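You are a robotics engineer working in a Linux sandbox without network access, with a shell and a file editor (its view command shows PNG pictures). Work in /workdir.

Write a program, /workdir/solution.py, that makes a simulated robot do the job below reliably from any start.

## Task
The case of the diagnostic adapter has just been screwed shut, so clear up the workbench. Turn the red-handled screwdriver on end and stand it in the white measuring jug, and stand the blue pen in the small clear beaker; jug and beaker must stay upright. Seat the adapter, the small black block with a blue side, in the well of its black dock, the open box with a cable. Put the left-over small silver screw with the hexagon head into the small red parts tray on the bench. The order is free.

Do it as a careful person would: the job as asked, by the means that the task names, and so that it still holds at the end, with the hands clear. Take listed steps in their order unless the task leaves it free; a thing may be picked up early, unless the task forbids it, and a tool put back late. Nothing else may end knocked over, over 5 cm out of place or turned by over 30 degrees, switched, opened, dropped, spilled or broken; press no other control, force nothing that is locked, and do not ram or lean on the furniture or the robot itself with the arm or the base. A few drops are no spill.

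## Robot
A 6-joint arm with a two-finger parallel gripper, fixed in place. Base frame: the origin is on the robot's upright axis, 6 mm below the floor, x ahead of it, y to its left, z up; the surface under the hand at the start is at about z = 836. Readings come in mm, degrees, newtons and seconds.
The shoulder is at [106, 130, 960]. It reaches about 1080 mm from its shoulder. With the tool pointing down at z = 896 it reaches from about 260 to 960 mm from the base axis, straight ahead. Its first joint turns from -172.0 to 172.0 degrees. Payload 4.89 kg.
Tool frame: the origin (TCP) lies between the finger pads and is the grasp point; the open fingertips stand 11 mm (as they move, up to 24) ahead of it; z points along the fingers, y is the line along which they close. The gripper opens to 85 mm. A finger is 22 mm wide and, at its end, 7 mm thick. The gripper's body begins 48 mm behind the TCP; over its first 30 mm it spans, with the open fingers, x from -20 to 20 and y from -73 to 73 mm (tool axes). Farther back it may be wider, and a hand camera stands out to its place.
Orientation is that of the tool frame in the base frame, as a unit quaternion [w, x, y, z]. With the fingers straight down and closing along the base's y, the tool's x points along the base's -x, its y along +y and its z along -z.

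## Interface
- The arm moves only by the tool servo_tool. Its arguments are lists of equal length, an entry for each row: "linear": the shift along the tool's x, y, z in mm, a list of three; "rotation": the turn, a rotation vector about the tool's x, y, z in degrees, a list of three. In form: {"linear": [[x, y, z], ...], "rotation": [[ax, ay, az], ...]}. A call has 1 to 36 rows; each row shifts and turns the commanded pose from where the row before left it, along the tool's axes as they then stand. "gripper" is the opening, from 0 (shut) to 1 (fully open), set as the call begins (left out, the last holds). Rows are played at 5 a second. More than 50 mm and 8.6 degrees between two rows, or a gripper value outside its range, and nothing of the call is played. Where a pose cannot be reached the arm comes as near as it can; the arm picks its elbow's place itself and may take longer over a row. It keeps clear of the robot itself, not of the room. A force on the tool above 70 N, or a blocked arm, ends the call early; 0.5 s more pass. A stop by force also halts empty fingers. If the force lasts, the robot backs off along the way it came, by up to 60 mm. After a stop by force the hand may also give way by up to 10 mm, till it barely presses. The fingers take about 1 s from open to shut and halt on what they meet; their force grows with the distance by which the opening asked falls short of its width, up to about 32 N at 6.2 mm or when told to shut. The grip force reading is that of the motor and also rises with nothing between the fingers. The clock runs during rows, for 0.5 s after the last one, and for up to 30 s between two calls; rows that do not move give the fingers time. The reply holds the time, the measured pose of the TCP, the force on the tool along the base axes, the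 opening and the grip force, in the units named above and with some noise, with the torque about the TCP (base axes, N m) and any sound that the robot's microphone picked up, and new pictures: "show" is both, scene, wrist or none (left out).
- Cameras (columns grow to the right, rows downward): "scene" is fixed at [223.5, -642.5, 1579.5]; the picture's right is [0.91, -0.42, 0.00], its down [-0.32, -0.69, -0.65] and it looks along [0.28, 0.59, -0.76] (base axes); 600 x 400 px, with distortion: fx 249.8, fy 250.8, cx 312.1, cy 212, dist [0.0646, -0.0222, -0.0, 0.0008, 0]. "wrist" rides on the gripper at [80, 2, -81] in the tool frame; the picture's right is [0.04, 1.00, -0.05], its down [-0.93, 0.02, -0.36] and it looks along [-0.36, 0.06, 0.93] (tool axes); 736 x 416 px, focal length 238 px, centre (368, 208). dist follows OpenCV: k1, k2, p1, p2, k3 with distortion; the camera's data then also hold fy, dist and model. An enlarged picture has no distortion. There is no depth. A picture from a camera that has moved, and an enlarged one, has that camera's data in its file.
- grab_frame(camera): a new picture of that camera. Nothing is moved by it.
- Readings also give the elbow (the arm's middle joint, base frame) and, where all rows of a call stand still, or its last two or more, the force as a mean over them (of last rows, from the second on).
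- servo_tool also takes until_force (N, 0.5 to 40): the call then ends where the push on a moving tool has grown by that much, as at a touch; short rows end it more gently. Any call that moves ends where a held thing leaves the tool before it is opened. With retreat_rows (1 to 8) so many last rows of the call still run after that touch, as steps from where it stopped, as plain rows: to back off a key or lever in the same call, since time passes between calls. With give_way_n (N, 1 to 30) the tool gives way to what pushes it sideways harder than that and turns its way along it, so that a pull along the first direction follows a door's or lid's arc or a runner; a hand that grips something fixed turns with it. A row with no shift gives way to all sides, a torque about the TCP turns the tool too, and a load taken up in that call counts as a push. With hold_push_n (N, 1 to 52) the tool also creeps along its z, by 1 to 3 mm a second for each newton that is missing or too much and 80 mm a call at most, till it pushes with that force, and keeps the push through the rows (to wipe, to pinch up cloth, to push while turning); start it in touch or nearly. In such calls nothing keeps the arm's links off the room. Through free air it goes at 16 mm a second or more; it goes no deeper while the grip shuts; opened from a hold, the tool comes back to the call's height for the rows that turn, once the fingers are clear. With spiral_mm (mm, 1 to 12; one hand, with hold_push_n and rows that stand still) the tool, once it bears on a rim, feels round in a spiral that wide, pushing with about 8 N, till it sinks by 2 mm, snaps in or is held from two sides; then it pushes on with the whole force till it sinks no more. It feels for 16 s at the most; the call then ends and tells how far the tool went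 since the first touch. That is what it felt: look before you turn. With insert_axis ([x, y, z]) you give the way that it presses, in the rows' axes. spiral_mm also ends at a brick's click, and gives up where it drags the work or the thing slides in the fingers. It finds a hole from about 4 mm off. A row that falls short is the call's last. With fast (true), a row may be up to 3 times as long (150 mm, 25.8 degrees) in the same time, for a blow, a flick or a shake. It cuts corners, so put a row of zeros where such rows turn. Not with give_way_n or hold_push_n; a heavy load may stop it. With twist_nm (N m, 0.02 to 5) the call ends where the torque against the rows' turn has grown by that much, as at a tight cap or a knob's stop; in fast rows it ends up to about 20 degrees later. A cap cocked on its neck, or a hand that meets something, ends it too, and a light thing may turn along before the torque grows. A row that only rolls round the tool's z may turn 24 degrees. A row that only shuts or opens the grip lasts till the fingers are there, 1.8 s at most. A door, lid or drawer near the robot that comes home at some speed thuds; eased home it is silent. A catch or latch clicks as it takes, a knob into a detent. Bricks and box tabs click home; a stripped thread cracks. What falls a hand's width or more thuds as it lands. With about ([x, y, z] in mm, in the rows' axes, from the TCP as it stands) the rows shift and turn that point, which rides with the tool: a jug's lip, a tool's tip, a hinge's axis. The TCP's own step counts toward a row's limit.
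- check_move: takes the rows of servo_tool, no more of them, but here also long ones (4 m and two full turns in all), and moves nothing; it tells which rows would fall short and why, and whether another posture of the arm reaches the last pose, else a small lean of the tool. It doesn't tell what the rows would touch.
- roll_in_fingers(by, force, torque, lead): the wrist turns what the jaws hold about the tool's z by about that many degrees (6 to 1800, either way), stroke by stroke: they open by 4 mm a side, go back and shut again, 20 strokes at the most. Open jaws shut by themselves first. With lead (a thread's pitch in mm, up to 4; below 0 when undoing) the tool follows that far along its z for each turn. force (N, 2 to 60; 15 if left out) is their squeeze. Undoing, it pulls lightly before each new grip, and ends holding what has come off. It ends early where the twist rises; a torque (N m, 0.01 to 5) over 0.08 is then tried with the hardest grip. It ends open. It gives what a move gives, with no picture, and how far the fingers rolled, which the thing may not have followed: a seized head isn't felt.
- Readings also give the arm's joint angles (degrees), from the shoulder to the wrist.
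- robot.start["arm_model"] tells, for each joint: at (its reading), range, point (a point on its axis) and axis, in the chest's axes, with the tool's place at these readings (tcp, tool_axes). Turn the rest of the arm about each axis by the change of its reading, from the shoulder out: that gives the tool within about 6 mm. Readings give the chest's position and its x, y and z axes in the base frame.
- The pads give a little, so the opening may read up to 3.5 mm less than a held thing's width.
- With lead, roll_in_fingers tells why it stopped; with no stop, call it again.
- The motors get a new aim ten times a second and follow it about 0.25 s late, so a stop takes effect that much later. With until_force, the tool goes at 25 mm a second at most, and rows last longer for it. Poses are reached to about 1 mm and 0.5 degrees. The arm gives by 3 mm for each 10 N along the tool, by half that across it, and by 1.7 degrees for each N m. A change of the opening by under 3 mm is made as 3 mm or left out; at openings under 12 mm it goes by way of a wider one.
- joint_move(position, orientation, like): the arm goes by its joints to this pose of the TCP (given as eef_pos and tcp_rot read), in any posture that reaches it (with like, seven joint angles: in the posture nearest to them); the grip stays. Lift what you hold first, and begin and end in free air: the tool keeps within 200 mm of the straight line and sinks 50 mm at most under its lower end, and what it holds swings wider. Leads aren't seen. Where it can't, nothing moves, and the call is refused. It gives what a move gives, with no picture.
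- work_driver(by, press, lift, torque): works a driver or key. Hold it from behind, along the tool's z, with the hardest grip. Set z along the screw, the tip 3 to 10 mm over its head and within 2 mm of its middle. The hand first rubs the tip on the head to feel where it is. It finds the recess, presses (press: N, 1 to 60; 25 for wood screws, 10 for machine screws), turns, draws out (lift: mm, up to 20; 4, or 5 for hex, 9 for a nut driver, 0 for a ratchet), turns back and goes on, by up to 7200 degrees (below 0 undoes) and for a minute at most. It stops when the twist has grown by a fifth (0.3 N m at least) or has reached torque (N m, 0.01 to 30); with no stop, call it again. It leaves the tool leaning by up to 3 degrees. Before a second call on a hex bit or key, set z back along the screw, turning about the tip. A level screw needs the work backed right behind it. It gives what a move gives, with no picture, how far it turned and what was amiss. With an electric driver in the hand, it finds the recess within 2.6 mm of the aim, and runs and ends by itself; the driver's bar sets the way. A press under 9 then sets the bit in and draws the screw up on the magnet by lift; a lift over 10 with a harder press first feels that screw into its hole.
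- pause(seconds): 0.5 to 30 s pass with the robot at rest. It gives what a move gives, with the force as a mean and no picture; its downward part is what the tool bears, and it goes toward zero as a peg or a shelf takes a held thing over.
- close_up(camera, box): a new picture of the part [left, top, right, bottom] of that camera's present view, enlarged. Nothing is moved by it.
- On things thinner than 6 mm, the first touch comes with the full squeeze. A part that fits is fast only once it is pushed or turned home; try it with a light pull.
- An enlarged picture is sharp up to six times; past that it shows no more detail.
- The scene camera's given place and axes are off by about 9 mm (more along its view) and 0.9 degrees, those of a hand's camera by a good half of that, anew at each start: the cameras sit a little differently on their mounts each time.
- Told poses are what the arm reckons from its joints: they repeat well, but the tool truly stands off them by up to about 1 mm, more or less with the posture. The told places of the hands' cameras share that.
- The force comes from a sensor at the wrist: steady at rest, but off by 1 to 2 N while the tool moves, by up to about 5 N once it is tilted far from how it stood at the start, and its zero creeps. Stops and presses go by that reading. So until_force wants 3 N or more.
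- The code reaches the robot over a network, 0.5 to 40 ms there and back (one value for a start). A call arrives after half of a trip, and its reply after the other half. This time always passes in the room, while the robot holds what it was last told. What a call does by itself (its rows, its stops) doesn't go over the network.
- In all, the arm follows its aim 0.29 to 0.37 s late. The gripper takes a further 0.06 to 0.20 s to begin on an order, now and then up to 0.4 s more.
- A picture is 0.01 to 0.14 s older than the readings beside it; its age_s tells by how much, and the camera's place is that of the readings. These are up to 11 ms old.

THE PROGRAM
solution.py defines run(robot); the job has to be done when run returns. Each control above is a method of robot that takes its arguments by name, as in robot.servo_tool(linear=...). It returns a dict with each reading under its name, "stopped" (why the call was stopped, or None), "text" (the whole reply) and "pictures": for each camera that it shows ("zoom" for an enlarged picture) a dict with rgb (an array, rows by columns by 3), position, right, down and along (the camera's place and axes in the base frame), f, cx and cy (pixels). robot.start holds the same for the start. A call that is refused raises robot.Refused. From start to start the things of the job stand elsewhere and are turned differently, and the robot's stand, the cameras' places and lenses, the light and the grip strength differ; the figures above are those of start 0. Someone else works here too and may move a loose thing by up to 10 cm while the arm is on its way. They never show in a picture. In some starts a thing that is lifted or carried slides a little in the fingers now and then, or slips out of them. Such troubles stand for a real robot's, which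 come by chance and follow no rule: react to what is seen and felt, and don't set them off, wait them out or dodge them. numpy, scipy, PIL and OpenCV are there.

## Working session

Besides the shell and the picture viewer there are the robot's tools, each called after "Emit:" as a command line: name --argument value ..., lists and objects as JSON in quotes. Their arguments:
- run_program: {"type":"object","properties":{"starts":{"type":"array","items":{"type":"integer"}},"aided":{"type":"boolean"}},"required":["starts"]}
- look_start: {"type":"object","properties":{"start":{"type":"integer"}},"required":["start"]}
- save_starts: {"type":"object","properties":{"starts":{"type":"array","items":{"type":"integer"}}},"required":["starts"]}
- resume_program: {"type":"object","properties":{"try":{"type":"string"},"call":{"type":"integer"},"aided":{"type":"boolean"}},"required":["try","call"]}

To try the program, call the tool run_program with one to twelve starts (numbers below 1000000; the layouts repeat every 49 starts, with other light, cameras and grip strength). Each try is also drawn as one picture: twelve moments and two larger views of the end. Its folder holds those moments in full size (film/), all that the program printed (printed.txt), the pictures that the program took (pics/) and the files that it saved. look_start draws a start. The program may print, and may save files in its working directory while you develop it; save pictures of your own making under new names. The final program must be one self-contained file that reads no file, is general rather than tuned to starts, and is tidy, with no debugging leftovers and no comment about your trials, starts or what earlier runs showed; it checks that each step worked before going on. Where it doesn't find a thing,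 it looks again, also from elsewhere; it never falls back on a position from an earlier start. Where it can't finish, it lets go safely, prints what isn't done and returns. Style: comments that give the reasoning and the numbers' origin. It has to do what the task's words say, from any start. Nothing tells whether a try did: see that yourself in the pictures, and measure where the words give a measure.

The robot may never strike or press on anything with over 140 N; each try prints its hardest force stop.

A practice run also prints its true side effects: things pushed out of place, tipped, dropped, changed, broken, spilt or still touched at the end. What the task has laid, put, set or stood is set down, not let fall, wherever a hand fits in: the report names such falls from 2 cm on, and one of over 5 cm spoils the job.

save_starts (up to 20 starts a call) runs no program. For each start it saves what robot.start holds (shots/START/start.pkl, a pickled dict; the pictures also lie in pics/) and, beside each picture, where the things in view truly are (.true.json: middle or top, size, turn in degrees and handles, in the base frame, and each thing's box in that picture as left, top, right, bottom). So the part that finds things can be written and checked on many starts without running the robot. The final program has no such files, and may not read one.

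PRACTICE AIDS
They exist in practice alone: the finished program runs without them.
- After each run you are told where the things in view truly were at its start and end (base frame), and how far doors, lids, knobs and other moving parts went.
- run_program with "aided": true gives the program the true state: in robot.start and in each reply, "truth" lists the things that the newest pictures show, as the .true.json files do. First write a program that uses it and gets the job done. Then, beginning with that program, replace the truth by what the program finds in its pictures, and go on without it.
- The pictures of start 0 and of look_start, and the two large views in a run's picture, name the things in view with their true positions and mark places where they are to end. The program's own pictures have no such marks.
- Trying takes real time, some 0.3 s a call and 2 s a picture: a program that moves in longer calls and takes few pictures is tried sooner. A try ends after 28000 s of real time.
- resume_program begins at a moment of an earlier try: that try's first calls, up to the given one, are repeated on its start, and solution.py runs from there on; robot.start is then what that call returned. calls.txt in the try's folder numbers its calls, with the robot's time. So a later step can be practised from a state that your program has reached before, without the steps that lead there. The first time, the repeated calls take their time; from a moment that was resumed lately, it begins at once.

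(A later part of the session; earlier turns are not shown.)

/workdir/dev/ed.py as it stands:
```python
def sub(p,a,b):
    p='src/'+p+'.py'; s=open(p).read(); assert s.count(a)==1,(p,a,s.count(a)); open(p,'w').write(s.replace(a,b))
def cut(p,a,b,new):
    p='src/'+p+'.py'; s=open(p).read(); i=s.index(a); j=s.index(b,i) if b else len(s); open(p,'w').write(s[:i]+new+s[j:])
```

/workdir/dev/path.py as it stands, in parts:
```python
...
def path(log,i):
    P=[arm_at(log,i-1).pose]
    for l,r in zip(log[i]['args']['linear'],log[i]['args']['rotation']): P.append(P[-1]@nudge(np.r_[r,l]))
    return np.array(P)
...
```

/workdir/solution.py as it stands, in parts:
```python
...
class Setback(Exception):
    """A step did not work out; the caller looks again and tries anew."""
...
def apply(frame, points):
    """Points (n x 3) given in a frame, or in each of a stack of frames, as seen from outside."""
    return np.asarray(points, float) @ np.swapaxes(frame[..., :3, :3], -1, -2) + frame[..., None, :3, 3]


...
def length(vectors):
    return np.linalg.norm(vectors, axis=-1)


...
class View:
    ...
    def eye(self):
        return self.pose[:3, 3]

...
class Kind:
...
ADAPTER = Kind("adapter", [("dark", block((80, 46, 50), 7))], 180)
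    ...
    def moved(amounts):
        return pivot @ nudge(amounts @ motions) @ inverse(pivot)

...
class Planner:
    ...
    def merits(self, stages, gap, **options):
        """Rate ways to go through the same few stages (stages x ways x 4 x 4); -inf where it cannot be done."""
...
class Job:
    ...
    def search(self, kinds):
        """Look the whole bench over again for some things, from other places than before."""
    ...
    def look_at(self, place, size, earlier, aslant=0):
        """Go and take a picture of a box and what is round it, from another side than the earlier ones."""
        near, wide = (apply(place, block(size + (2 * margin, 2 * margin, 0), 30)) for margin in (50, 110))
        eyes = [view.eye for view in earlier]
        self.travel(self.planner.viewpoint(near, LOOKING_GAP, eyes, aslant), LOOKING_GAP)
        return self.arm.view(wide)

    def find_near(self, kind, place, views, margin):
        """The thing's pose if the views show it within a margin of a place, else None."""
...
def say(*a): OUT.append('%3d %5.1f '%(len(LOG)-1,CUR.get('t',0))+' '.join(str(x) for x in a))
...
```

```bash
cd /workdir && cat src/50_arm.py src/60_room.py
```

```text
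# --------------------------------------------------------------------------- moving

class Arm:
    """The robot's controls, by absolute poses. It keeps the latest readings."""

    ROWS_PER_CALL = 36
    # Just under the controller's 50 mm and 8.6 degrees for a row.
    ROW_MM, ROW_DEGREES = 46.0, 8.0
    # The arm lags by up to 0.37 s and a picture by 0.14 s more; two still rows let both catch up.
    SETTLE = 2

    def __init__(self, robot):
        self.robot, self.reading = robot, robot.start
        self.kinematics = Kinematics(robot.start)
        self.mount = np.eye(4)
        self.told_camera = inverse(self.pose) @ View(robot.start["pictures"]["wrist"]).told

    @property
    def pose(self):
        w, x, y, z = self.reading["tcp_rot"]
        return pose(Rotation.from_quat([x, y, z, w]).as_matrix(), self.reading["eef_pos"])

    @property
    def joints(self):
        return np.array(self.reading["joint angles"], float)[Kinematics.REAL]

    @property
    def gap(self):
        return float(np.clip(self.reading["finger_gap"], 0, FULL_GAP))

    @property
    def camera(self):
        """The hand's camera in the tool frame."""
        return self.told_camera @ self.mount

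    def follow(self, poses, pace=1.0, gap=None, settle=SETTLE, **options):
        """Go through poses in straight lines at a share of the top speed. Tell why it stopped early, if it did."""
        rows, here = [], self.pose
        for target in poses:
            move, swing = step_between(here, target)
            count = max(1, int(np.ceil(max(length(move) / self.ROW_MM, length(swing) / self.ROW_DEGREES) / pace)))
            for k in range(count):
                turned = Rotation.from_rotvec(swing * k / count, degrees=True)
                rows.append([*turned.inv().apply(move / count), *(swing / count)])
            here = target
        rows = np.array(rows + [[0.0] * 6] * settle)
        if gap is not None:
            options["gripper"] = float(np.clip(gap / FULL_GAP, 0, 1))
        for part in np.array_split(rows, -(-len(rows) // self.ROWS_PER_CALL)):
            linear, rotation = part[:, :3].tolist(), part[:, 3:].tolist()
            try:
                self.reading = self.robot.servo_tool(linear=linear, rotation=rotation, **options)
            except self.robot.Refused as refusal:
                return str(refusal)
            if self.reading["stopped"]:
                return self.reading["stopped"]
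            if "out of reach" in self.reading["text"]:
                return "out of reach"
        return None

    def glide(self, route, pace=1.0, gap=None):
        """Go through postures with all joints turning evenly, which keeps them within their limits."""
        poses, shares = [], np.linspace(0, 1, 80)[:, None]
        for first, second in zip([self.joints, *route], route):
            way = self.kinematics.tool_pose(first + shares * (second - first))
            moves, swings = step_between(way[:-1], way[1:])
            rows = np.r_[0, np.cumsum(np.maximum(length(moves) / self.ROW_MM, length(swings) / self.ROW_DEGREES))]
            marks = np.interp(np.linspace(0, rows[-1], int(1.02 * rows[-1] / pace) + 2), rows, shares[:, 0])
            # The repeated last pose is a still row, so that the lagging arm does not cut the corner.
            poses += list(self.kinematics.tool_pose(first + np.r_[marks[1:], 1][:, None] * (second - first)))
        return self.follow(poses, pace, gap, settle=self.SETTLE - 1)

    def feel(self, target, newtons, gently=0):
        """Go straight to a pose unless something is touched; the last `gently` mm at 8 mm a second."""
        way = target[:3, 3] - self.pose[:3, 3]
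        stopped = None
        if length(way) > gently:
            stopped = self.follow([shift(*-gently * unit(way)) @ target], 0.1, settle=0, until_force=newtons)
        if gently and not stopped:
            stopped = self.follow([target], 0.035, settle=0, until_force=newtons)
        return stopped

    def set_gap(self, gap):
        """Open or shut the fingers; they take up to 0.6 s to begin and 1 s for their whole stroke."""
        self.follow([], gap=gap, settle=3 + round(5 * abs(gap - self.gap) / FULL_GAP))

    def lens(self):
        """A view that stands for the hand's camera in the tool frame."""
        view = View(self.robot.start["pictures"]["wrist"])
        view.pose = self.camera
        return view

    def in_sight(self, points, gap):
        """Whether the hand's camera sees points (tool frame) past the fingers."""
        lens = self.lens()
        for piece in hand_outline(gap):
            lens.hide(piece)
        return sample(cv2.erode(lens.open, disc(10), borderValue=0), lens.project(points)) > 0.99

    def view(self, around=None):
        """A picture from the hand's camera, enlarged to the points `around`."""
        if around is None:
            picture = self.robot.grab_frame(camera="wrist")["pictures"]["wrist"]
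        else:
            picture = self.close_up("wrist", self.lens().project(apply(inverse(self.pose), around)))
        return self.view_of(picture)

    def view_of(self, picture):
        return View(picture, self.mount, [apply(self.pose, piece) for piece in hand_outline(self.gap)])

    def close_up(self, camera, pixels):
        """The enlarged picture of the box round some pixels; at least 60 wide, as more zoom adds no detail."""
        size = np.array(self.robot.start["pictures"][camera]["rgb"].shape[1::-1])
        low = np.clip(pixels.min(0), 0, size - 60)
        high = np.clip(pixels.max(0), low + 60, size)
        return self.robot.close_up(camera=camera, box=[int(v) for v in (*low, *high)])["pictures"]["zoom"]


# --------------------------------------------------------------------------- keeping clear

class Solid:
    """The box round some points (given in a frame), its upright edges rounded as far as the points allow."""

    def __init__(self, frame, points):
        low, high = np.min(points, 0), np.max(points, 0)
        self.inward, self.half = inverse(frame @ shift(*(low + high) / 2)), (high - low) / 2
        short_of_corner = (self.half - abs(points - (low + high) / 2))[:, :2].sum(1).min()
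        self.rounding = min(short_of_corner / (2 - np.sqrt(2)), *self.half[:2])

    def distance(self, points):
        """How far points lie outside; below 0 inside."""
        x, y, z = np.moveaxis(abs(apply(self.inward, points)) - self.half, -1, 0)
        for_corner = self._beyond(x + self.rounding, y + self.rounding) - self.rounding
        return self._beyond(for_corner, z)

    @staticmethod
    def _beyond(a, b):
        return np.sqrt(np.maximum(a, 0) ** 2 + np.maximum(b, 0) ** 2) + np.minimum(np.maximum(a, b), 0)


class Room:
    """The bench, what stands round it, and where the things on it were last seen."""

    # Corners in the bench's frame: the wall, the socket rail on it with its plugs, the cabinets
    # at either end, and the tool trolley in front.
    SURROUNDINGS = [[(725, -900, -900), (1500, 2500, 2000)], [(590, -900, 490), (1500, 2500, 780)],
                    [(-900, 1600, -900), (1500, 2500, 2000)], [(-900, -900, -900), (1500, -30, 2000)],
                    [(-900, 1050, -900), (-30, 2500, 110)]]
    # Tall things first, as they hide others; the screw last, as glints on the others look like it.
    KINDS = [COMPUTER, BOTTLE, JUG, BEAKER, TRAY, REMOTE, DOCK, STAMP, ADAPTER, SCREWDRIVER, PEN, SCREW]

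    def __init__(self, bench):
        self.bench, self.height = bench, bench[2, 3]
        self.places = {}
        self.fallen = set()  # things that slipped out: their places are mere guesses, and they may lie anyhow
        self.refuted = {kind: [] for kind in self.KINDS}  # where each seemed to be till a closer look was taken
        self.plan = Plan(bench, (-30, 0), BENCH, 2)
        self.bare = np.zeros(self.plan.shape, np.float32)

    def take_stock(self, views, kinds=KINDS):
        """Find things in pictures of the whole bench, and how far each spot is from things that are not tracked."""
        bare = self.plan.most(views, "wood", 2) > 0.5
        for kind in self.KINDS:
            if kind in kinds:
                score, place = find(kind, views, self.plan, self.possible(kind, self.refuted[kind]))
                # From so far off, a poor match for the screw is still worth a closer look.
                if score > kind.least_score / (3 if kind is SCREW else 1):
                    self.places[kind] = place
                else:
                    self.refuted[kind].clear()
            if kind in self.places and kind not in self.fallen:
                bare |= self.plan.footprint([apply(self.places[kind], piece) for piece in kind.pieces], 10)
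                self.mask(views, kind, kind.pieces)
        bare = np.pad(bare[1:-1, 1:-1], 1).astype(np.uint8)
        self.bare = cv2.distanceTransform(bare, cv2.DIST_L2, 5) * self.plan.cell

    def lose(self, kind, place):
        """Note that a thing now lies somehow, somewhere below a pose."""
        self.places[kind] = shift(*place[:2, 3], self.height + kind.rest) @ turn("z", heading_of(place[:3, 0]))
        self.fallen.add(kind)

    def has_fallen_near(self, kind, other):
        """Whether a thing may have fallen into another one: it fell within 80 mm of it, or nobody knows where."""
        return kind in self.fallen and other in self.places and (
            kind not in self.places or length((self.places[kind] - self.places[other])[:2, 3]) < other.size[0] / 2 + 80)

    def mask(self, views, kind, pieces):
        """Leave a known thing out of views, so that it is not taken for another one."""
        for view, piece in itertools.product(views, pieces):
            view.hide(apply(self.places[kind], piece), 2 + kind.rest / 25)

    def possible(self, kind, refuted=()):
        """A test of whether a thing can rest at a pose: on the bench, and not where another one is."""
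        solids, inward = self.solids([kind, *self.fallen]), inverse(self.bench)

        def test(place):
            foot = place[:3, 3] + (0, 0, 8 - kind.rest)
            return (apply(inward, [foot])[0, 0] > -10 and all(solid.distance([foot])[0] > 0 for solid in solids)
                    and all(length((place - other)[:3, 3]) > 15 for other in refuted))
        return test

    def solids(self, ignore=()):
        return [Solid(self.bench, corners) for corners in self.SURROUNDINGS] + [
            Solid(place, piece) for kind, place in self.places.items() if kind not in ignore
            for piece in kind.hollow or kind.pieces]


@dataclass
class Load:
    """A thing in the hand: its pose in the tool frame, the gap that frees it, and a close-up of it in that pose."""
    kind: Kind
    grip: np.ndarray
    opening: float
    look: View = None

    @property
    def pieces(self):
        return [apply(self.grip, piece) for piece in self.kind.pieces]

    @property
    def end(self):
        """The frame at that end of its first part which is on the camera's side, x pointing outward."""
        facing = turn("z", 0 if self.grip[0, 0] > 0 else 180)
        return self.grip @ facing @ shift(apply(facing, self.kind.pieces[0])[:, 0].max())

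    @property
    def spheres(self):
        radius = 1.15 * self.kind.rest + 2
        reach = self.kind.size[0] / 2 - 0.7 * radius
        middles = apply(self.grip, vector(np.linspace(-reach, reach, 9), 0, 0))
        return np.column_stack([middles, np.full(len(middles), radius)])


class Planner:
    """Picks poses and routes that the arm reaches and that keep it clear of the room and of itself."""

    # Room to spare on the way, and the least height there: the things that are not tracked are lower.
    SPARE, FLOOR = 20.0, 25.0

    def __init__(self, arm, room):
        self.arm, self.room, self.kinematics = arm, room, arm.kinematics

    def clearance(self, joints, gap, load=None, ignore=(), floor=FLOOR):
        """For each posture, the least distance from arm, hand and load to anything else."""
        hand = np.vstack([hand_spheres(gap, self.arm.camera)] + ([load.spheres] if load else []))
        middles, radii = apply(self.kinematics.tool_pose(joints), hand[:, :3]), hand[:, 3]
        links = self.kinematics.links(joints)

        def off(capsules):
            # The robot's own shape is known exactly, so these distances count threefold.
            return 3 * np.min([(distance_to_segment(middles, start, end) - radii).min(1) - radius
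                               for start, end, radius in capsules], 0)

        least = off(links[:5])
        for (start, end, radius), shares in zip(links[1:], (np.linspace(0.5, 1, 4), (0, 1), np.linspace(0, 1, 13),
                                                            *[np.linspace(0, 1, 5)] * 3)):
            middles = np.hstack([middles, start + (end - start) * np.array(shares)[:, None]])
            radii = np.r_[radii, np.full(len(shares), radius + 6)]
        least = np.minimum(least, off(Kinematics.POST))
        above = (middles[..., 2] - radii).min(1) - self.room.height
        # With no floor the fingertips may come down to the bench, and then nothing else may.
        least = np.minimum(least, above - floor if floor else 10 * (above + 5))
        for solid in self.room.solids(ignore):
            least = np.minimum(least, (solid.distance(middles) - radii).min(1))
        return least

    def merits(self, stages, gap, **options):
        """Rate ways to go through the same few stages (stages x ways x 4 x 4); -inf where it cannot be done."""
        # The tool does not turn between stages, so the mean of two poses is the one half way.
        joints, reached = self.kinematics.joints_for(np.concatenate([stages, (stages[1:] + stages[:-1]) / 2]))
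        fits = reached.all(0) & (np.ptp(joints, axis=0).max(-1) < 60)
        merits = np.full(len(fits), -np.inf)
        if fits.any():
            joints, limits = joints[:, fits], self.kinematics.limits
            room = np.min([self.clearance(stage, gap, **options) for stage in joints], 0)
            slack = np.minimum(joints - limits[:, 0], limits[:, 1] - joints).min((0, 2))
            # The first millimetres of room and degrees of slack are worth the most.
            merits[fits] = np.where(room > -2, -40 * np.exp(-np.maximum(room, -2) / 8) - 15 * np.exp(-slack / 6), -np.inf)
        return merits

    def route(self, goal, gap, load=None):
        """Postures through which the joints can turn evenly from here to a tool pose."""
        kinematics = self.kinematics
        last, reached = kinematics.joints_for(goal)
        if not reached:
            raise Setback("a pose is out of reach")
        ends = np.array([self.arm.joints, last])
        # Stops on offer: either end raised, drawn in or swung aside, as it is or with the tool upright.
        end, up, inward, aside = combinations((0, 1), (0, 60, 150, 260), (0, 110, 260), (-9, 0, 9))
        bearing = np.radians(ends[end, 0])
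        stops, reached = kinematics.joints_for(shift(-inward * np.cos(bearing), -inward * np.sin(bearing), up)
                                               @ kinematics.tool_pose(ends)[end])
        stops[:, 0] += aside
        stops = stops[reached]
        upright = stops.copy()
        upright[:, 3], upright[:, 4] = stops[:, 1] + stops[:, 2], 90
        nodes = np.vstack([ends, stops, upright[upright[:, 3] < kinematics.limits[3, 1]]])
        spare = np.minimum(self.clearance(nodes, gap, load), self.SPARE)
        kept = np.r_[True, True, spare[2:] >= self.SPARE]
        nodes, spare = nodes[kept], spare[kept]
        # About how many mm the hand moves for a degree of each joint; each stop costs as much as 100 mm.
        spans = length((nodes[:, None] - nodes) * (11, 11, 8, 5, 5, 4))
        costs, proven = spans + 100, set()
        for _ in range(400):
            totals, before = dijkstra(costs, indices=0, return_predecessors=True)
            if np.isinf(totals[1]):
                break
            chain = [1]
            while chain[0]:
                chain.insert(0, before[chain[0]])
            for a, b in set(zip(chain, chain[1:])) - proven:
                shares = np.linspace(0, 1, int(spans[a, b] / 15) + 2)
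                # Out of a tight spot, the room has to grow by a tenth of the way gone.
                needed = np.minimum(spare[a] + 0.1 * spans[a, b] * shares, spare[b] + 0.1 * spans[a, b] * (1 - shares))
                room = self.clearance(nodes[a] + shares[:, None] * (nodes[b] - nodes[a]), gap, load)
                if (room < np.minimum(needed, self.SPARE) - 3).any():
                    costs[a, b] = costs[b, a] = np.inf
                    break
                proven.add((a, b))
            else:
                return list(nodes[chain[1:]])
        raise Setback("no clear way for the arm")

    def viewpoint(self, points, gap, unlike=(), aslant=0):
        """A tool pose from which the camera sees points well: about so far aslant, and not as from the eyes `unlike`."""
        middle = (points.min(0) + points.max(0)) / 2
        outward = heading_of(middle - self.kinematics.root)
        distance, slant, sideways, roll = combinations((230, 290, 360, 450), np.arange(-30, 46, 15),
                                                       np.arange(-40, 41, 20), np.arange(-150, 151, 30))
        sights = shift(*middle) @ turn("z", outward) @ turn("x", sideways) @ turn("y", 180 - slant) @ shift(z=-distance)
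        # Half way between the picture's edge and the fingertips, the camera looks 10 degrees off the tool's axis.
        poses = sights @ turn("z", roll) @ turn("y", 10) @ shift(*-self.arm.camera[:3, 3])
        eyes = sights[:, :3, 3]
        shown = self.arm.in_sight(apply(inverse(poses), points), gap)
        lines = middle + (eyes - middle)[:, None] * np.linspace(0.1, 1, 19)[:, None]
        in_front = np.min([solid.distance(lines).min(1) for solid in self.room.solids()
                           if solid.half[2] > 20 and solid.distance(middle[None])[0] > 0], 0)
        effort = length(self.kinematics.joints_for(poses)[0] - self.arm.joints)
        merits = (self.merits(poses[None], gap, floor=70) + 60 * shown.mean(1) + 60 * ramp(in_front, -20, 40)
                  - 0.04 * distance - 0.25 * abs(np.hypot(slant, sideways) - aslant) - 0.04 * effort)
        if unlike:
            apart = np.min([length(unit(eyes - middle) - unit(eye - middle)) for eye in unlike], 0)
            merits += 40 * ramp(apart, 0, 0.6 + aslant / 100)
        if np.isinf(merits.max()):
            raise Setback("no place to look from")
        return poses[merits.argmax()]
```

```bash
cd /workdir && cat src/70_chores.py; sed -n 1,200p src/80_job.py
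```

```text
# --------------------------------------------------------------------------- ways to take and to put

# The hand comes down on a thing, and lifts it, by this much; on thin things the fingertips skim the bench.
LIFT, SKIM = 55.0, 1.0


@dataclass
class Grasp:
    """A tool pose in a thing's frame, the thing's width there, and how much less it is liked than the best."""
    tool: np.ndarray
    width: float
    cost: float

    @property
    def opening(self):
        # 7 mm to spare on each side: things are seen to within 2, and may lie 20 from each other.
        return min(self.width + 14, FULL_GAP)


def grasp(kind, aim, heading, tilt, width, lowest, cost):
    """Fingers that point at `aim`, tilted toward `heading`, their lowest corner so far above the thing's foot."""
    sine, cosine = np.sin(np.radians(tilt)), np.cos(np.radians(tilt))
    back = fingertip(width) + (lowest + PAD_HALF_WIDTH * abs(sine) - kind.rest - aim[2]) / cosine
    return Grasp(shift(*aim) @ turn("z", heading) @ turn("y", -tilt) @ turn("x", 180) @ shift(z=-back), width, cost)


def rod_grasps(rod, marks, tilts, lowest):
    """Grasps at some marks along a rod; the first mark and the first tilt are liked best.

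    Every degree that the fingers tilt toward the point is one less that the hand has to lie over
    when the rod stands, and brings the point farther into the camera's view; but it leaves less
    of the pads on the rod. The camera is on the point's side unless the wrist cannot turn so.
    Grasps near the point, or tilted far from it, only serve to fetch the rod out of a tight spot.
    """
    return [grasp(rod, (x, 0, 0), heading, -tilt if heading else tilt, 2 * rod.rest, lowest,
                  0.3 * abs(x - marks[0]) + 0.4 * abs(tilt - tilts[0]) + (20 if heading else 0))
            for x, tilt, heading in itertools.product(marks, tilts, (0, 180))]


@dataclass
class Ways:
    """Ways to put a thing down: for each its pose at rest, the pose that it comes from, and a cost."""
    rests: np.ndarray
    hovers: np.ndarray
    costs: np.ndarray
    upended: bool = False

    def at(self, frame):
        return Ways(frame @ self.rests, frame @ self.hovers, self.costs, self.upended)

    def stages(self, grip):
        """The tool's poses when it holds the thing so: before, as it lets go, and after."""
        hovers, rests = self.hovers @ inverse(grip), self.rests @ inverse(grip)
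        # The fingers leave a standing rod sideways, and rise above its end.
        return np.array([hovers, rests, shift(z=45) @ rests @ shift(z=-40) if self.upended else hovers])


def standing_ways(rod, vessel, most_lean):
    """Ways to stand a rod point down in a vessel, in the vessel's frame.

    Leaning it away from the hand keeps the hand more upright and leaves it little way to topple.
    Where the hand does not fit in all the way, the rod may slide down its last 15 mm by itself.
    """
    lean, bearing, roll, above = combinations(most_lean * np.array([1, 0.6, 0.1]), np.arange(0, 360, 12),
                                              np.arange(-90, 91, 30), (0, 15))
    depth = vessel.size[2] - VESSEL_FLOOR
    # As much room is left at the point as at the rim.
    aside = depth * np.tan(np.radians(lean)) / 2 + (rod.rest - 5) / 2 * lean / most_lean
    upended = turn("y", 90 + lean) @ turn("x", 180 + roll) @ shift(-rod.size[0] / 2)
    # The point comes in through the middle of the mouth, from 25 mm above it.
    return Ways(turn("z", bearing) @ shift(-aside, 0, VESSEL_FLOOR + above - vessel.rest) @ upended,
                turn("z", bearing) @ shift(aside * 25 / depth, 0, vessel.rest + 25) @ upended,
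                0.8 * (most_lean - lean) + 0.06 * abs(roll) + 0.9 * above, upended=True)


def straight_down(rests, costs=0):
    return Ways(rests, shift(z=LIFT) @ rests, costs + np.zeros(len(rests)))


@dataclass(eq=False)
class Chore:
    """A thing, its home, the ways to take it and the ways to put it there (in the home's frame)."""
    thing: Kind
    home: Kind
    grasps: list
    ways: Ways


CHORES = [
    # The well is 23 mm deep, so the fingers stay 27 above the adapter's foot. Taken by its ends it
    # leaves them just 2.5 mm a side; that is for places that the arm reaches in no other way.
    Chore(ADAPTER, DOCK,
          [grasp(ADAPTER, (0, 0, 13), heading, tilt, 80 if heading % 180 else 46, 27,
                 0.2 * abs(tilt) + (25 if heading % 180 else 0))
           for heading in (0, 90, 180, 270) for tilt in range(-48, 49, 8)],
          straight_down(shift(z=WELL_FLOOR - DOCK.rest + ADAPTER.rest) @ turn("z", np.array([0, 180])))),
    Chore(SCREW, TRAY,
          [grasp(SCREW, (3, 0, -1.5), heading, tilt, 35 if heading % 180 else 13, SKIM,
                 0.5 * abs(tilt) + (20 if heading % 180 else 0))
           for heading in (0, 90, 180, 270) for tilt in range(-32, 33, 8)],
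          straight_down(shift(z=TRAY_FLOOR - TRAY.rest + SCREW.rest) @ turn("z", np.arange(0, 360, 15)))),
    Chore(PEN, BEAKER, rod_grasps(PEN, (-32, -50, 5, 42), (20, -44, -28, -10, 5, 30, 40), SKIM),
          standing_ways(PEN, BEAKER, 20)),
    Chore(SCREWDRIVER, JUG, rod_grasps(SCREWDRIVER, (-56, -74), (34, -44, -28, -10, 5, 20, 44), 2.5),
          standing_ways(SCREWDRIVER, JUG, 22)),
]


def seen_at_home(chore, at, views):
    """A thing's pose if two views show it in its home, which is `at` a pose; else None."""
    if chore.thing is ADAPTER:
        # Were it 6 mm higher than seated, the views would differ on its label's place by over 3.
        place = at @ chore.ways.rests[0]
        first, second = (label_offset(place, view) for view in views)
        say('  label',np.round(first,1),np.round(second,1))
        return place if length(first - second) < 3.5 and length(first + second) / 2 < 9 else None
    if chore.thing is SCREW:
        floor = Plan(at @ shift(z=TRAY_FLOOR - TRAY.rest), (-95, -60), (95, 60), 1)
        score, place = best_of(match for view in views for match in screw_matches([view], floor))
    else:
        score, place = find_standing(chore.thing, chore.home, at, views)
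    say('  athome %.2f'%score)
    return place if score > 0.55 else None


# --------------------------------------------------------------------------- the job

# The bench's top as the task gives it; the true height is found from the pictures.
ROUGH_HEIGHT = 836.0
# Hand poses for looking the bench over: x and y on it, height, heading and tilt. The right half
# comes first, as the trolley on the left can pass for wood until more of the bench is seen.
SURVEY = [(130, 550, 390, 0, -5), (130, 330, 420, -5, 25), (250, 450, 420, -80, 10), (390, 520, 390, 0, 18),
          (390, 860, 380, -25, 18), (330, 1020, 400, 70, 12), (150, 1080, 420, 25, -8), (150, 800, 420, 0, 5)]
# Nearly shut, the fingers hide the least.
LOOKING_GAP = 4.0
# A touch; the force reading is off by up to 2 N while the tool moves.
TOUCH = 4.0


class Job:
    def __init__(self, robot):
        self.arm = Arm(robot)
        self.room = self.planner = self.load = None
        self.way_out = None  # the pose to back out to while the hand is down among the things
        self.doubted = {}  # where things were when they last seemed to have been moved
        self.start = self.arm.pose
        self.chance = np.random.default_rng(0)

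    # ---- looking

    def get_bearings(self):
        """Look the bench over from high above anything on it, and find the camera's mount and all things."""
        arm = self.arm
        views = [arm.view()]
        for stop in SURVEY:
            joints, reached = arm.kinematics.joints_for(self.survey_pose(find_bench(views, ROUGH_HEIGHT), *stop))
            # So high up, the post's head lets the arm swing no farther to the right.
            joints[0] = max(joints[0], -90)
            if reached and not arm.glide([joints], gap=LOOKING_GAP):
                views.append(arm.view())
        arm.mount, height = calibrate(views, ROUGH_HEIGHT)
        for view in views:
            view.pose = view.told @ arm.mount
        self.room = Room(find_bench(views, height))
        self.planner = Planner(arm, self.room)
        self.room.take_stock(views)
        # The hand does not go down while something that it could knock over is unaccounted for.
        missing = [kind for kind in Room.KINDS if kind not in self.room.places and kind.rest > 20]
        if missing:
            self.search(missing)

    def survey_pose(self, bench, x, y, height, heading, tilt):
        goal, root = bench @ shift(x, y, height) @ turn("z", heading) @ turn("y", 180 - tilt), self.arm.kinematics.root
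        # At this height the arm reaches from 420 to 660 mm out.
        out = (goal[:3, 3] - root)[:2]
        goal[:2, 3] = root[:2] + unit(out) * np.clip(length(out), 420, 660)
        return goal

    def search(self, kinds):
        """Look the whole bench over again for some things, from other places than before."""
        views = []
        for stop in SURVEY[::-1]:
            goal = self.survey_pose(self.room.bench, *stop + self.chance.uniform(-1, 1, 5) * (60, 90, 0, 30, 5))
            with despite_setbacks():
                self.travel(goal, LOOKING_GAP)
                views.append(self.arm.view())
        self.room.take_stock(views or [self.arm.view()], kinds)

    def look_at(self, place, size, earlier, aslant=0):
        """Go and take a picture of a box and what is round it, from another side than the earlier ones."""
        near, wide = (apply(place, block(size + (2 * margin, 2 * margin, 0), 30)) for margin in (50, 110))
        eyes = [view.eye for view in earlier]
        self.travel(self.planner.viewpoint(near, LOOKING_GAP, eyes, aslant), LOOKING_GAP)
        return self.arm.view(wide)

    def find_near(self, kind, place, views, margin):
        """The thing's pose if the views show it within a margin of a place, else None."""
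        room, half = self.room, kind.size[0] / 2 + margin
        for other in set(room.places) - {kind, *room.fallen}:
            room.mask(views[-1:], other, other.hollow or other.pieces)
        plan = Plan(shift(*place[:2, 3], room.height), (-half, -half), (half, half), 1 if kind is SCREW else 2)
        score, seen = find(kind, views, plan, room.possible(kind), place, kind in room.fallen and len(views) > 1)
        return seen if score > kind.least_score else None

    def locate(self, kind):
        """Go and see where a thing is now; give the views that show it."""
        places = self.room.places
        for _ in range(2):
            if kind not in places:
                self.search([kind])
            views = []
            while kind in places and len(views) < 3:
                place = places[kind]
                views.append(self.look_at(place, kind.size + (120, 120, 0) if kind in self.room.fallen else kind.size, views))
                seen = self.find_near(kind, place, views, 200 if kind in self.room.fallen else 125)
                if seen is not None:
                    places[kind] = seen
                    # One view tells that it has stayed; a new place, or the adapter's close fit, takes two.
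                    if len(views) > 1 or (length((seen - place)[:3, 3]) < 8 and kind not in (ADAPTER, *self.room.fallen)):
                        return views
            if kind in places:
                self.room.refuted[kind].append(places.pop(kind))
        raise Setback(f"the {kind.name} is nowhere to be seen")

    def adapter_roll(self, views):
        """By how many degrees the adapter is rolled from having its label on top."""
        place = self.room.places[ADAPTER]
        for more in (True, True, False):
            for roll in (0, 90, -90):
                if any(length(label_offset(place @ turn("x", roll), view)) < 8 for view in views):
                    return roll
            if more:
                views = [*views, self.look_at(place, ADAPTER.size, views, aslant=40)]
        # With no label in sight, a quarter turn either way brings it out.
        return 90

    def doubt(self, kind):
        """Give up the step, as a thing seems to have moved; unless it seemed so before and was found to be there."""
        place, before = self.room.places[kind], self.doubted.get(kind)
        if before is None or length((place - before)[:3, 3]) > 6:
            self.doubted[kind] = place
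            raise Setback(f"the {kind.name} seems to have been moved")

    def confirm(self, kind):
        """From right above a thing, make sure that it is still there; seen aslant, shadows shift it by up to 8 mm."""
        place = self.room.places[kind]
        # One view does not do for a thing that lies on another one.
        if place[2, 3] < self.room.height + kind.rest + 5:
            seen = self.find_near(kind, place, [self.arm.view(apply(place, block(kind.size + (80, 80, 0))))], 40)
            if seen is None or length((seen - place)[:3, 3]) > 12:
                self.doubt(kind)

    def confirm_home(self, home):
        """Look past the load, and make sure that no bare wood shows where its home should be."""
        view = self.arm.view()
        for piece in self.load.pieces:
            view.hide(apply(self.arm.pose, piece), 6)
        points = home.pieces[0]
        inside = apply(self.room.places[home], points * (1 - 4 / abs(points).max(0)))
        covered = cv2.fillConvexPoly(np.zeros_like(view.open), view.outline(inside), 1) * view.open
        # A white wall takes on up to 0.65 of the warmth of the wood beside it.
        bare = (covered * view.tones["wood"] * ramp(view.warmth, 0.65, 0.85)).sum() / (covered.sum() + 300)
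        say('  home',home.name,int(covered.sum()),'%.2f'%bare)
        # The tray fills the picture, and the white balance then makes much of it look like wood.
        if bare > (0.6 if home is TRAY else 0.15):
            self.doubt(home)

    def look_at_load(self):
        """A close-up of the held rod, as a view in the tool frame."""
        view = self.arm.view(apply(self.arm.pose @ self.load.end, block((70, 30, 16), 0, (-13, 0, 0))))
        view.pose = self.arm.camera
        return view

    def load_has_slid(self):
        """Whether the held rod has moved in the hand since the last look; if so, allow for it."""
        load, look = self.load, self.look_at_load()
        pads = shift(z=fingertip(self.arm.gap) - load.kind.rest / 2)
        motion = slid_in_hand(load.kind, load.end, pads, load.look, look)
        # With the background its edges seem to move by a pixel, which makes up to 5 mm of distance.
        if length((motion @ load.end - load.end)[:3, 3]) < 7:
            return False
        load.grip, load.look = motion @ load.grip, look
        return True

    def is_done(self, chore):
        """Go and see whether a thing is in its home, and the home upright."""
        thing, home, places = chore.thing, chore.home, self.room.places
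        views = []
        for _ in range(3):
            views.append(self.look_at(places[home] @ shift(z=home.rest / 2), home.size * (1, 1, 1.5), views))
            if len(views) > 1:
                at = fit(home, places[home], views)
                place = seen_at_home(chore, at, views[-2:])
                say('  done?',thing.name,place is not None,'%.2f'%agreement(home, at, views))
                if place is not None and agreement(home, at, views) > 0.4:
                    places[thing], places[home] = place, at
                    self.room.fallen.discard(thing)
                    return True
        return False

    # ---- moving

    def unless_stopped(self, stopped):
        """Give up the step if a move ended early or the load has gone."""
        if self.load and (self.arm.gap < 3 or "left the tool" in (stopped or "")):
            load, self.load = self.load, None
            self.room.lose(load.kind, self.arm.pose @ load.grip)
            raise Setback(f"the {load.kind.name} slipped out of the fingers")
        if stopped:
            raise Setback(f"a move ended early: {stopped}")

    def travel(self, goal, gap=None):
        route = self.planner.route(goal, max(self.arm.gap, gap or 0), self.load)
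        self.unless_stopped(self.arm.glide(route, 0.6 if self.load else 1.0, gap))

    def feel(self, goal, gently=0):
        stopped = self.arm.feel(goal, TOUCH, gently)
        self.unless_stopped(None if "as much as was asked" in (stopped or "") else stopped)

    def lower(self, goal, beyond):
        """Feel the way down to a pose, or a few mm beyond it; give how far above it the hand came to rest."""
        self.way_out = self.arm.pose
        self.feel(shift(z=-beyond) @ goal, beyond + 6)
        return self.arm.pose[2, 3] - goal[2, 3]
```

```bash
cd /workdir && sed -n 200,430p src/80_job.py; cat dev/trace.py; cat dev/tr.sh
```

```text
    def back_out(self, *through):
        way, self.way_out = [*through, self.way_out], None
        self.unless_stopped(self.arm.follow(way, 0.4))

    # ---- handling

    def best_way(self, kind, ways, grip, opening):
        """The merit and the tool's stages of the best way to put down a thing that is held so."""
        stages = ways.stages(grip)
        merits = self.planner.merits(stages, opening, ignore=[kind], floor=0) - ways.costs
        return merits.max(), stages[:, merits.argmax()]

    def choose_grasp(self, kind, options, ways):
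        """The grasp that suits both where the thing lies and the ways to put it down."""
        works = self.room.places[kind] @ np.array([option.tool for option in options])
        merits = [self.planner.merits(np.array([[work], [shift(z=LIFT) @ work]]), option.opening, ignore=[kind],
                                      floor=0)[0] - option.cost for work, option in zip(works, options)]
        rated = []
        for k in np.argsort(merits)[::-1]:
            # The fingers have to close on the level. Putting down only lowers a merit, so poor ones are skipped.
            if abs(works[k, 2, 1]) < 0.5 and merits[k] > best_of(rated)[0]:
                onward = self.best_way(kind, ways, inverse(options[k].tool), options[k].opening)[0]
                # A grasp that does not lead there still serves to lay the thing somewhere better.
                rated.append((merits[k] + max(onward, -200), options[k]))
        if not rated:
            raise Setback(f"the hand cannot get at the {kind.name}")
        return best_of(rated)[1]

    def take(self, kind, option):
        """Take a thing with a grasp and lift it."""
        arm, places = self.arm, self.room.places
        work = places[kind] @ option.tool
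        self.travel(shift(z=LIFT) @ work, option.opening)
        self.confirm(kind)
        self.unless_stopped(arm.follow([shift(z=LIFT - 10) @ work], 0.4, settle=0))
        # Thin things leave no room for the 2 mm by which the bench's height may be off, so touch it.
        thin = places[kind][2, 3] < self.room.height + 8
        short = self.lower(work, 6 if thin else 0)
        if short > (5 if kind in self.room.fallen else 3.5):
            raise Setback(f"the fingers met something on their way down to the {kind.name}")
        if thin:
            self.unless_stopped(arm.follow([shift(z=short + SKIM + 0.4) @ work], 0.2))
        if kind is ADAPTER:
            # Once they are shut on it, the black fingers cannot be told from it.
            self.unless_stopped(arm.follow([]))
            self.confirm(kind)
        arm.set_gap(0)
        place = arm.pose @ inverse(option.tool)
        # A rod that has been pushed along itself still fills the fingers, so see where it ends.
        seen = run_along(kind, place, [arm.view()], 90)[1] if kind in RODS else place
        off = length((seen - place)[:3, 3])
        if off > 20 or not 0.8 * option.width - 4 < arm.gap < min(option.width + 6, option.opening - 2.5):
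            arm.set_gap(option.opening)
            raise Setback(f"the fingers missed the {kind.name}")
        self.load = Load(kind, inverse(arm.pose) @ (seen if off > 5 else place), option.opening)
        if kind in RODS:
            self.load.look = self.look_at_load()
        del places[kind]
        self.room.fallen.discard(kind)
        self.back_out()

    def set_down(self, ways, home=None):
        """Carry the load to the best of some ways, lower it till it rests, let go and draw back."""
        arm, kind, opening = self.arm, self.load.kind, self.load.opening
        for _ in range(3):
            merit, (hover, rest, away) = self.best_way(kind, ways, self.load.grip, opening)
            if merit == -np.inf:
                raise Setback(f"the {kind.name} cannot be put down there as it is held")
            self.travel(hover)
            if not (kind in RODS and self.load_has_slid()):
                break
        else:
            raise Setback(f"the {kind.name} keeps sliding in the fingers")
        if home:
            self.confirm_home(home)
        # Pressed on its point a rod would turn in the fingers, so it stops at the floor; the rest is felt down.
        short = self.lower(rest, 0 if ways.upended else 8)
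        if home:
            self.confirm_home(home)
            if not (self.seat(hover, rest, short) if home is DOCK else short < 14):
                raise Setback(f"the {kind.name} did not go into the {home.name}")
        self.room.places[kind], self.load = arm.pose @ self.load.grip, None
        arm.set_gap(opening)
        self.way_out = away
        self.back_out(*[arm.pose @ shift(z=-30)] * ways.upended)

    def seat(self, hover, rest, short):
        """Get the adapter down to the well's floor if it has stopped short; tell whether it is there.

        The dock's cable may loop back over the well on its way to the wall. Brought in from inside
        that loop, just over the rim, the adapter pushes it off; so the corners away from the wall
        are tried first. Each sweep runs 2.5 mm past the middle, in case it was the rim that stopped
        it. Touching the rim also tells the adapter's height, should it have slid.
        """
        depth, axes = DOCK.size[2] - WELL_FLOOR, self.room.places[DOCK][:3, :3]
        corners = vector(*combinations((-1, 1), (-1, 1)), 0)
        for corner in corners[np.argsort(corners @ axes.T @ self.room.bench[:3, 0])]:
            aside, past = shift(*axes @ (corner * (28, 48, 0))), shift(*axes @ (-2.5 * corner))
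            stages = aside @ np.array([[hover], [shift(z=depth) @ rest]])
            if short > 2.5 and self.planner.merits(stages, self.arm.gap, ignore=[DOCK], floor=0)[0] > -np.inf:
                self.way_out = aside @ hover
                self.back_out(hover)
                rest = shift(z=self.lower(stages[1, 0], 8)) @ rest
                self.unless_stopped(self.arm.follow([shift(z=2) @ self.arm.pose], 0.2))
                self.feel(shift(z=depth + 2) @ past @ rest)
                short = self.lower(past @ rest, 8)
                say('  swept',corner.round(),'short %.1f'%short)
                self.way_out = hover
        return short <= 2.5

    def free_spots(self, kind, near):
        """Ways to lay a thing on bare wood, well clear of the others and not far from a pose."""
        room = self.room
        x, y, heading = combinations(np.arange(95, 480, 35), np.arange(200, 1400, 35), np.arange(0, 360, 30))
        rests = room.bench @ shift(x, y, kind.rest) @ turn("z", heading)
        marks = apply(rests, vector(np.linspace(-0.5, 0.5, 7) * kind.size[0], 0, 0))
        free = np.min([sample(room.bare, room.plan.cells(marks))] + [solid.distance(marks) for solid in room.solids()],
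                      (0, 2)) - kind.size[1] / 2
        costs = 60 * ramp(free, 50, 0) + 0.02 * length((rests - near)[:, :3, 3])
        chosen = np.argsort(costs)[:400]
        return straight_down(rests[chosen], costs[chosen])

    def empty_hand(self):
        """After a setback: back out, and lay down what the hand holds; failing that, right where it is."""
        for _ in range(3):
            with despite_setbacks():
                if self.way_out is not None:
                    self.back_out()
                if self.load:
                    self.set_down(self.free_spots(self.load.kind, self.arm.pose))
        with despite_setbacks():
            if self.load:
                self.lower(shift(z=self.room.height - self.arm.pose[2, 3]) @ self.arm.pose, 0)
                self.arm.set_gap(self.load.opening)
                self.load = None
                self.back_out()

    def lay_adapter_anew(self, grasps, ways):
        self.take(ADAPTER, self.choose_grasp(ADAPTER, grasps, ways))
        self.set_down(ways)
        self.room.lose(ADAPTER, self.room.places[ADAPTER])

    def clear_dock(self, chore):
        """If the adapter has fallen onto its dock, lay it on the bench, where it settles on a face."""
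        dock, views = self.room.places[DOCK], []
        for _ in range(2):
            views.append(self.look_at(dock @ shift(z=ADAPTER.rest), DOCK.size + (0, 0, ADAPTER.size[2]), views))
        place = find_on_dock(dock, views)
        if place is not None:
            self.room.places[ADAPTER] = place
            # Cocked on an edge it is up to 60 mm across.
            self.lay_adapter_anew([replace(option, width=max(option.width, 60)) for option in chore.grasps],
                                  self.free_spots(ADAPTER, place))

    def turn_upright(self, chore, views):
        """Unless the adapter has its label on top, give it a quarter turn and begin anew.

        The hand tilts half of that one way to take it, and the other way to lay it down. Where
        the arm cannot do so yet, it lays the adapter as it is, with its label toward the robot.
        """
        place = self.room.places[ADAPTER]
        if abs(place[2, 0]) > 0.5:
            # On its end, it may be tipped toward any of its four sides.
            self.lay_adapter_anew([replace(option, tool=turn("x", side) @ option.tool) for option in chore.grasps
                                   for side in (0, 90, 180, 270)], self.free_spots(ADAPTER, place))
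            raise Setback("the adapter stood on its end")
        roll = self.adapter_roll(views)
        if roll:
            spots = self.free_spots(ADAPTER, place)
            label_away = (spots.rests @ turn("x", roll))[:, :3, 2] @ self.room.bench[:3, 0]
            rests = np.concatenate([spots.rests @ turn("x", -roll), spots.rests])
            costs = np.concatenate([spots.costs, spots.costs + 120 + 50 * label_away])
            self.lay_adapter_anew(chore.grasps, straight_down(rests, costs))
            raise Setback("the adapter lay on its side")

    def do(self, chore):
        """One go at a chore; it ends in a Setback unless the thing is seen to be at home."""
        thing, home, room = chore.thing, chore.home, self.room
        if room.has_fallen_near(thing, home):
            if self.is_done(chore):
                return
            if home is DOCK:
                self.clear_dock(chore)
        self.locate(home)
        views = self.locate(thing)
        if thing is ADAPTER:
            self.turn_upright(chore, views)
        ways = chore.ways.at(room.places[home])
        self.take(thing, self.choose_grasp(thing, chore.grasps, ways))
        self.set_down(ways, home)
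        # Till it is seen there, it may have come to rest anyhow.
        room.fallen.add(thing)
        if not self.is_done(chore):
            raise Setback(f"the {thing.name} is not seen in the {home.name}")

    def attempt(self, chore):
        """Have a go at a chore and tell whether it is done. Either way the hand ends empty and in free air."""
        with despite_setbacks():
            if self.room is None:
                self.get_bearings()
            self.do(chore)
            return True
        self.empty_hand()
        return False

    def withdraw(self):
        with despite_setbacks():
            if self.room:
                self.travel(self.start)


def run(robot):
    job, left = Job(robot), CHORES
    # What resists gets further rounds, when the other things are out of its way.
    for _ in range(3):
        left = [chore for chore in left if not any(job.attempt(chore) for _ in range(5))]
    job.withdraw()
    for chore in left:
        print(f"Not done: the {chore.thing.name} is not in the {chore.home.name}.")
    if not left:
        print("All four things are seen to be in their places.")


# ---- dev tracing (not part of the final program)
import pickle,time
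NAMES={'screwdriver':'screwdriver','pen':'pen','screw':'eight millimetre bolt','adapter':'diagnostic adapter','dock':'adapter dock','tray':'parts tray','jug':'measuring jug','beaker':'beaker','computer':'small computer','pump bottle':'sanitiser bottle','stamp':'rubber stamp'}
LOG=[]; TR={}; OUT=[]; CUR={}
def say(*a): OUT.append('%3d %5.1f '%(len(LOG)-1,CUR.get('t',0))+' '.join(str(x) for x in a))
class Proxy:
    def __init__(s,r): s.r=r; s.start=r.start; s.Refused=r.Refused; s.note('start',{},r.start)
    def note(s,name,k,rep):
        j=CUR.get('job'); e={**rep,'call':name,'args':k,'stage':CUR.get('stage')}
        if j is not None and getattr(j,'room',None):
            e['belief']=dict(places={a.name:b for a,b in j.room.places.items()},mount=j.arm.mount,bench=j.room.bench,pose=j.arm.pose,gap=j.arm.gap,load=j.load and (j.load.kind.name,j.load.grip))
        e['pictures']={c:{**p,'rgb':cv2.imencode('.png',p['rgb'])[1]} for c,p in rep.get('pictures',{}).items()}
        LOG.append(e); CUR['t']=rep.get('time_s',CUR.get('t',0))
        if rep.get('stopped') and 'as much as was asked' not in rep['stopped']: say('   STOP:',rep['stopped'][:150])
        for t in rep.get('truth',[]) or []:
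            if 'centre' in t:
                o=TR.get(t['name']); held=j is not None and j.load and NAMES[j.load.kind.name]==t['name']
                if o and not held and not(t.get('tilt',0)>40 and length(np.subtract(o['centre'],t['centre']))<14) and t['name'] not in('spanner','socket','dock lead') and length(np.subtract(o['centre'],t['centre']))>2.5: say('   MOVED',t['name'],o['centre'],'->',t['centre'],t.get('yaw'),t.get('tilt'))
                TR[t['name']]=t
                if held:
                    w,x,y,z=rep.get('tcp_rot',j.arm.reading['tcp_rot']); P=pose(Rotation.from_quat([x,y,z,w]).as_matrix(),rep.get('eef_pos',j.arm.reading['eef_pos']))@j.load.grip
                    d=np.r_[apply(inverse(P),[t['centre']])[0],t.get('tilt',0)-np.degrees(np.arccos(np.clip(P[2,2],-1,1)))]
                    if abs(d-CUR.get('d',0)).max()>2.5: say('   INHAND off',np.round(d,1),'gap',rep.get('finger_gap')); CUR['d']=d
        if j is not None and not getattr(j,'load',None): CUR['d']=0
    def __getattr__(s,n):
        f=getattr(s.r,n)
        def g(**k):
            rep=f(**k); s.note(n,k,rep); return rep
        return g
def terr(kind,P):
    t=TR.get(NAMES.get(kind.name))
    if t is None or P is None: return '' if P is None else '@%.0f,%.0f'%tuple(P[:2,3])
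    Q=shift(*t['centre'])@turn('z',t['yaw'])
    if kind is JUG: Q=Q@shift(21.5)@turn('z',180)
    if kind is COMPUTER: Q=Q@turn('z',90)
    m,s=step_between(Q,P); sym=kind.symmetry or 360
    return '(%.1f,%.1f'%tuple(m[:2])+('|%.0f)'%((s[2]+sym/2)%sym-sym/2) if kind.symmetry or kind is JUG else ')')
def wrap(owner,name,before=None,after=None):
    f=owner[name] if isinstance(owner,dict) else getattr(owner,name,None)
    if f is None: return
    def g(*a,**k):
        if before: before(*a,**k)
        t=time.process_time()
        try: r=f(*a,**k)
        except Setback as e:
            if not getattr(e,'told',0): say('  SETBACK',e); e.told=1
            raise
        CUR['dt']=time.process_time()-t
        if after: after(r,*a,**k)
        return r
    owner.__setitem__(name,g) if isinstance(owner,dict) else setattr(owner,name,g)
wrap(Job,'__init__',lambda j,r:CUR.update(job=j))
def _nm(j,a): return getattr(getattr(a[0],'thing',a[0]),'name',None) or (str([k.name for k in a[0]]) if isinstance(a[0],list) else j.load.kind.name+('' if len(a)>1 else ' LAY'))
for _n in("take","set_down","locate","confirm","is_done","search"):
    wrap(Job,_n,lambda j,*a,_n=_n,**k:(CUR.update(stage=_n+' '+_nm(j,a)),_n in('take','set_down','search') and say(CUR['stage'].upper())))
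wrap(globals(),'find',None,lambda r,k,*a:say('  find',k.name,'%.2f'%r[0],terr(k,r[1])))
wrap(Job,"choose_grasp",None,lambda r,j,*c:say('  grasp w',r.width,'x %.0f tilt %.0f'%(r.tool[0,3],np.degrees(np.arccos(-r.tool[2,2]))),'%.1fs'%CUR['dt']))
wrap(Planner,'route',None,lambda r,p,g,gap,load=None:say('  route',len(r),np.round(r[-1]).astype(int),'room %.0f'%p.clearance(r[-1][None],gap,load)[0],'%.1fs'%CUR['dt']))
wrap(Arm,'feel',None,lambda r,a,t,*x:say('  feel',np.round(a.pose[:3,3]-t[:3,3],1),'F',a.reading['force']))
wrap(Arm,'set_gap',None,lambda r,a,g:say('  gap',g,'->',a.gap))
_run=run
def run(robot):
    try: _run(Proxy(robot))
    finally:
        pickle.dump(LOG,open('log.pkl','wb')); open('trace.txt','w').write('\n'.join(OUT)+'\n')
wrap(globals(),'slid_in_hand',None,lambda r,k,g,*a:say('  slid',np.round(np.ravel(step_between(g,r@g))[[0,2,4]],1)))
wrap(globals(),'run_along',None,lambda r,k,g,v,n:n>50 and say('  along',np.round(step_between(g,r[1])[0][0],1)))
#!/bin/bash
for r in "$@"; do echo "== $r"; grep -E 'SETBACK|MOVED|INHAND|STOP|LAY|SEARCH' $r/trace.txt | cut -c1-170; done
```

```bash
cd /workdir && cat > src/00_header.py <<'EOF'
"""Clear up the workbench: adapter into its dock, screw into the tray, pen into the beaker, screwdriver into the jug.

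The robot first looks the bench over with the camera on its hand. These pictures give the camera's
true mount, the bench's place and height, and where each thing stands; things are found by their
colour and placed by fitting their outlines. Then, for each chore, it looks afresh at the home and
the thing, picks a grasp that suits both, carries the thing along a route that is clear of the room,
lowers it by feel, lets go, and looks whether it is at home.

Whatever goes amiss (a thing that has been moved, a slip, an unexpected touch) raises a Setback.
The hand then lays down what it holds, and the chore begins again with looking.
"""

EOF
cat > dev/build.sh <<'EOF'
#!/bin/bash
# usage: build.sh [extra dev files appended]; with none, the final program (trace lines stripped)
cd /workdir
if [ $# -eq 0 ]; then cat src/*.py | grep -v "^ *say(" > solution.py; else cat src/*.py "$@" > solution.py; fi
python -c "import ast;ast.parse(open('solution.py').read())"
EOF
dev/build.sh; awk 'length>120{print FILENAME": "FNR": "length}' solution.py; grep -n "say(" solution.py; python -m pyflakes solution.py 2>&1 | head; python -m pycodestyle --max-line-length=120 solution.py 2>&1 | head; python - <<'EOF'
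import ast,re,collections
src=open('/workdir/solution.py').read()
t=ast.parse(src)
names=collections.Counter(re.findall(r'[A-Za-z_]\w*',src))
for n in ast.walk(t):
    if isinstance(n,(ast.FunctionDef,ast.ClassDef)) and names[n.name]<2: print('unused',n.name)
    if isinstance(n,ast.FunctionDef):
        st={x.id for x in ast.walk(n) if isinstance(x,ast.Name) and isinstance(x.ctx,ast.Store)}|{a.arg for a in n.args.args}
        ld={x.id for x in ast.walk(n) if isinstance(x,ast.Name) and isinstance(x.ctx,ast.Load)}
        u=st-ld-{'_','self'}
        if u: print(n.name,'unused locals',u)
for n in t.body:
    if isinstance(n,ast.Assign):
        for x in ast.walk(n.targets[0]):
            if isinstance(x,ast.Name) and names[x.id]<2: print('unused const',x.id)
L=src.split('\n')
for i,l in enumerate(L):
    if l.startswith('# ------') and not(L[i-1]=='' and L[i-2]=='' and L[i-3]!=''): print('spacing',i+1)
    if l!=l.rstrip(): print('trail',i+1)
    if i>2 and l==L[i-1]==L[i-2]=='': print('3 blanks',i+1)
for tone in "red blue plain dark gold steel black pale milky tan wood".split(): print(tone,src.count('"%s"'%tone),end='; ')
print(repr(src[-100:]))
EOF
grep -n -i -E "start[s ]|trial|run[s ]|layout|practice" solution.py | head -20
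```

```text
solution.py: 1092: 122
solution.py: 1139: 121
solution.py: 1374: 126
solution.py: 1379: 122
python3.13: No module named pyflakes
python3.13: No module named pycodestyle
red 3; blue 3; plain 3; dark 4; gold 3; steel 2; black 2; pale 9; milky 2; tan 2; wood 4; 'ore.home.name}.")\n    if not left:\n        print("All four things are seen to be in their places.")\n'
116:    return length(points - start - share[..., None] * along)
154:    """Closed-form kinematics of the arm in the posture it starts in: elbow up, wrist not flipped."""
377:    """A level grid of square cells onto which pictures are projected; rows run along its frame's x."""
558:    """Run across a thing's expected outlines, at offsets in mm outward.
599:        trials = [moved(amounts) for amounts in 0.01 * np.eye(len(motions))]
607:            slopes = [((view.project(apply(trial, rim)) - pixels) * normals).sum(1) / scale / 0.01 for trial in trials]
1071:            middles = np.hstack([middles, start + (end - start) * np.array(shares)[:, None]])
1306:        self.start = self.arm.pose
1575:        are tried first. Each sweep runs 2.5 mm past the middle, in case it was the rim that stopped
```

```bash
cd /workdir && python - <<'EOF'
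import sys; sys.path.insert(0,'dev')
from ed import sub
sub('60_room',"""            merits[fits] = np.where(room > -2, -40 * np.exp(-np.maximum(room, -2) / 8) - 15 * np.exp(-slack / 6), -np.inf)
""","""            cramped = 40 * np.exp(-np.maximum(room, -2) / 8) + 15 * np.exp(-slack / 6)
            merits[fits] = np.where(room > -2, -cramped, -np.inf)
""")
sub('60_room','''"""A tool pose from which the camera sees points well: about so far aslant, and not as from the eyes `unlike`."""''',
'''"""A tool pose with a good view of some points: about so far aslant, and not as from the eyes `unlike`."""''')
sub('80_job',"""        places = self.room.places
        for _ in range(2):
            if kind not in places:
                self.search([kind])
""","""        places, fallen = self.room.places, kind in self.room.fallen
        # Someone may have moved it by 100 mm; after a fall it may have rolled twice as far.
        size, margin = (kind.size + (120, 120, 0), 200) if fallen else (kind.size, 125)
        for _ in range(2):
            if kind not in places:
                self.search([kind])
""")
sub('80_job',"""                views.append(self.look_at(place, kind.size + (120, 120, 0) if kind in self.room.fallen else kind.size, views))
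                seen = self.find_near(kind, place, views, 200 if kind in self.room.fallen else 125)
""","""                views.append(self.look_at(place, size, views))
                seen = self.find_near(kind, place, views, margin)
""")
sub('80_job',"""if len(views) > 1 or (length((seen - place)[:3, 3]) < 8 and kind not in (ADAPTER, *self.room.fallen)):""",
"""if len(views) > 1 or (length((seen - place)[:3, 3]) < 8 and not fallen and kind is not ADAPTER):""")
sub('40_things',"trials = [moved(amounts) for amounts in 0.01 * np.eye(len(motions))]","probes = [moved(amounts) for amounts in 0.01 * np.eye(len(motions))]")
sub('40_things',"apply(trial, rim)) - pixels) * normals).sum(1) / scale / 0.01 for trial in trials]","apply(probe, rim)) - pixels) * normals).sum(1) / scale / 0.01 for probe in probes]")
EOF
dev/build.sh; awk 'length>120{print FILENAME": "FNR": "length}' solution.py; dev/build.sh dev/trace.py; ls runs | tail -5
```

```text
023_start18
023_start2
023_start4
023_start7
024_start4
```

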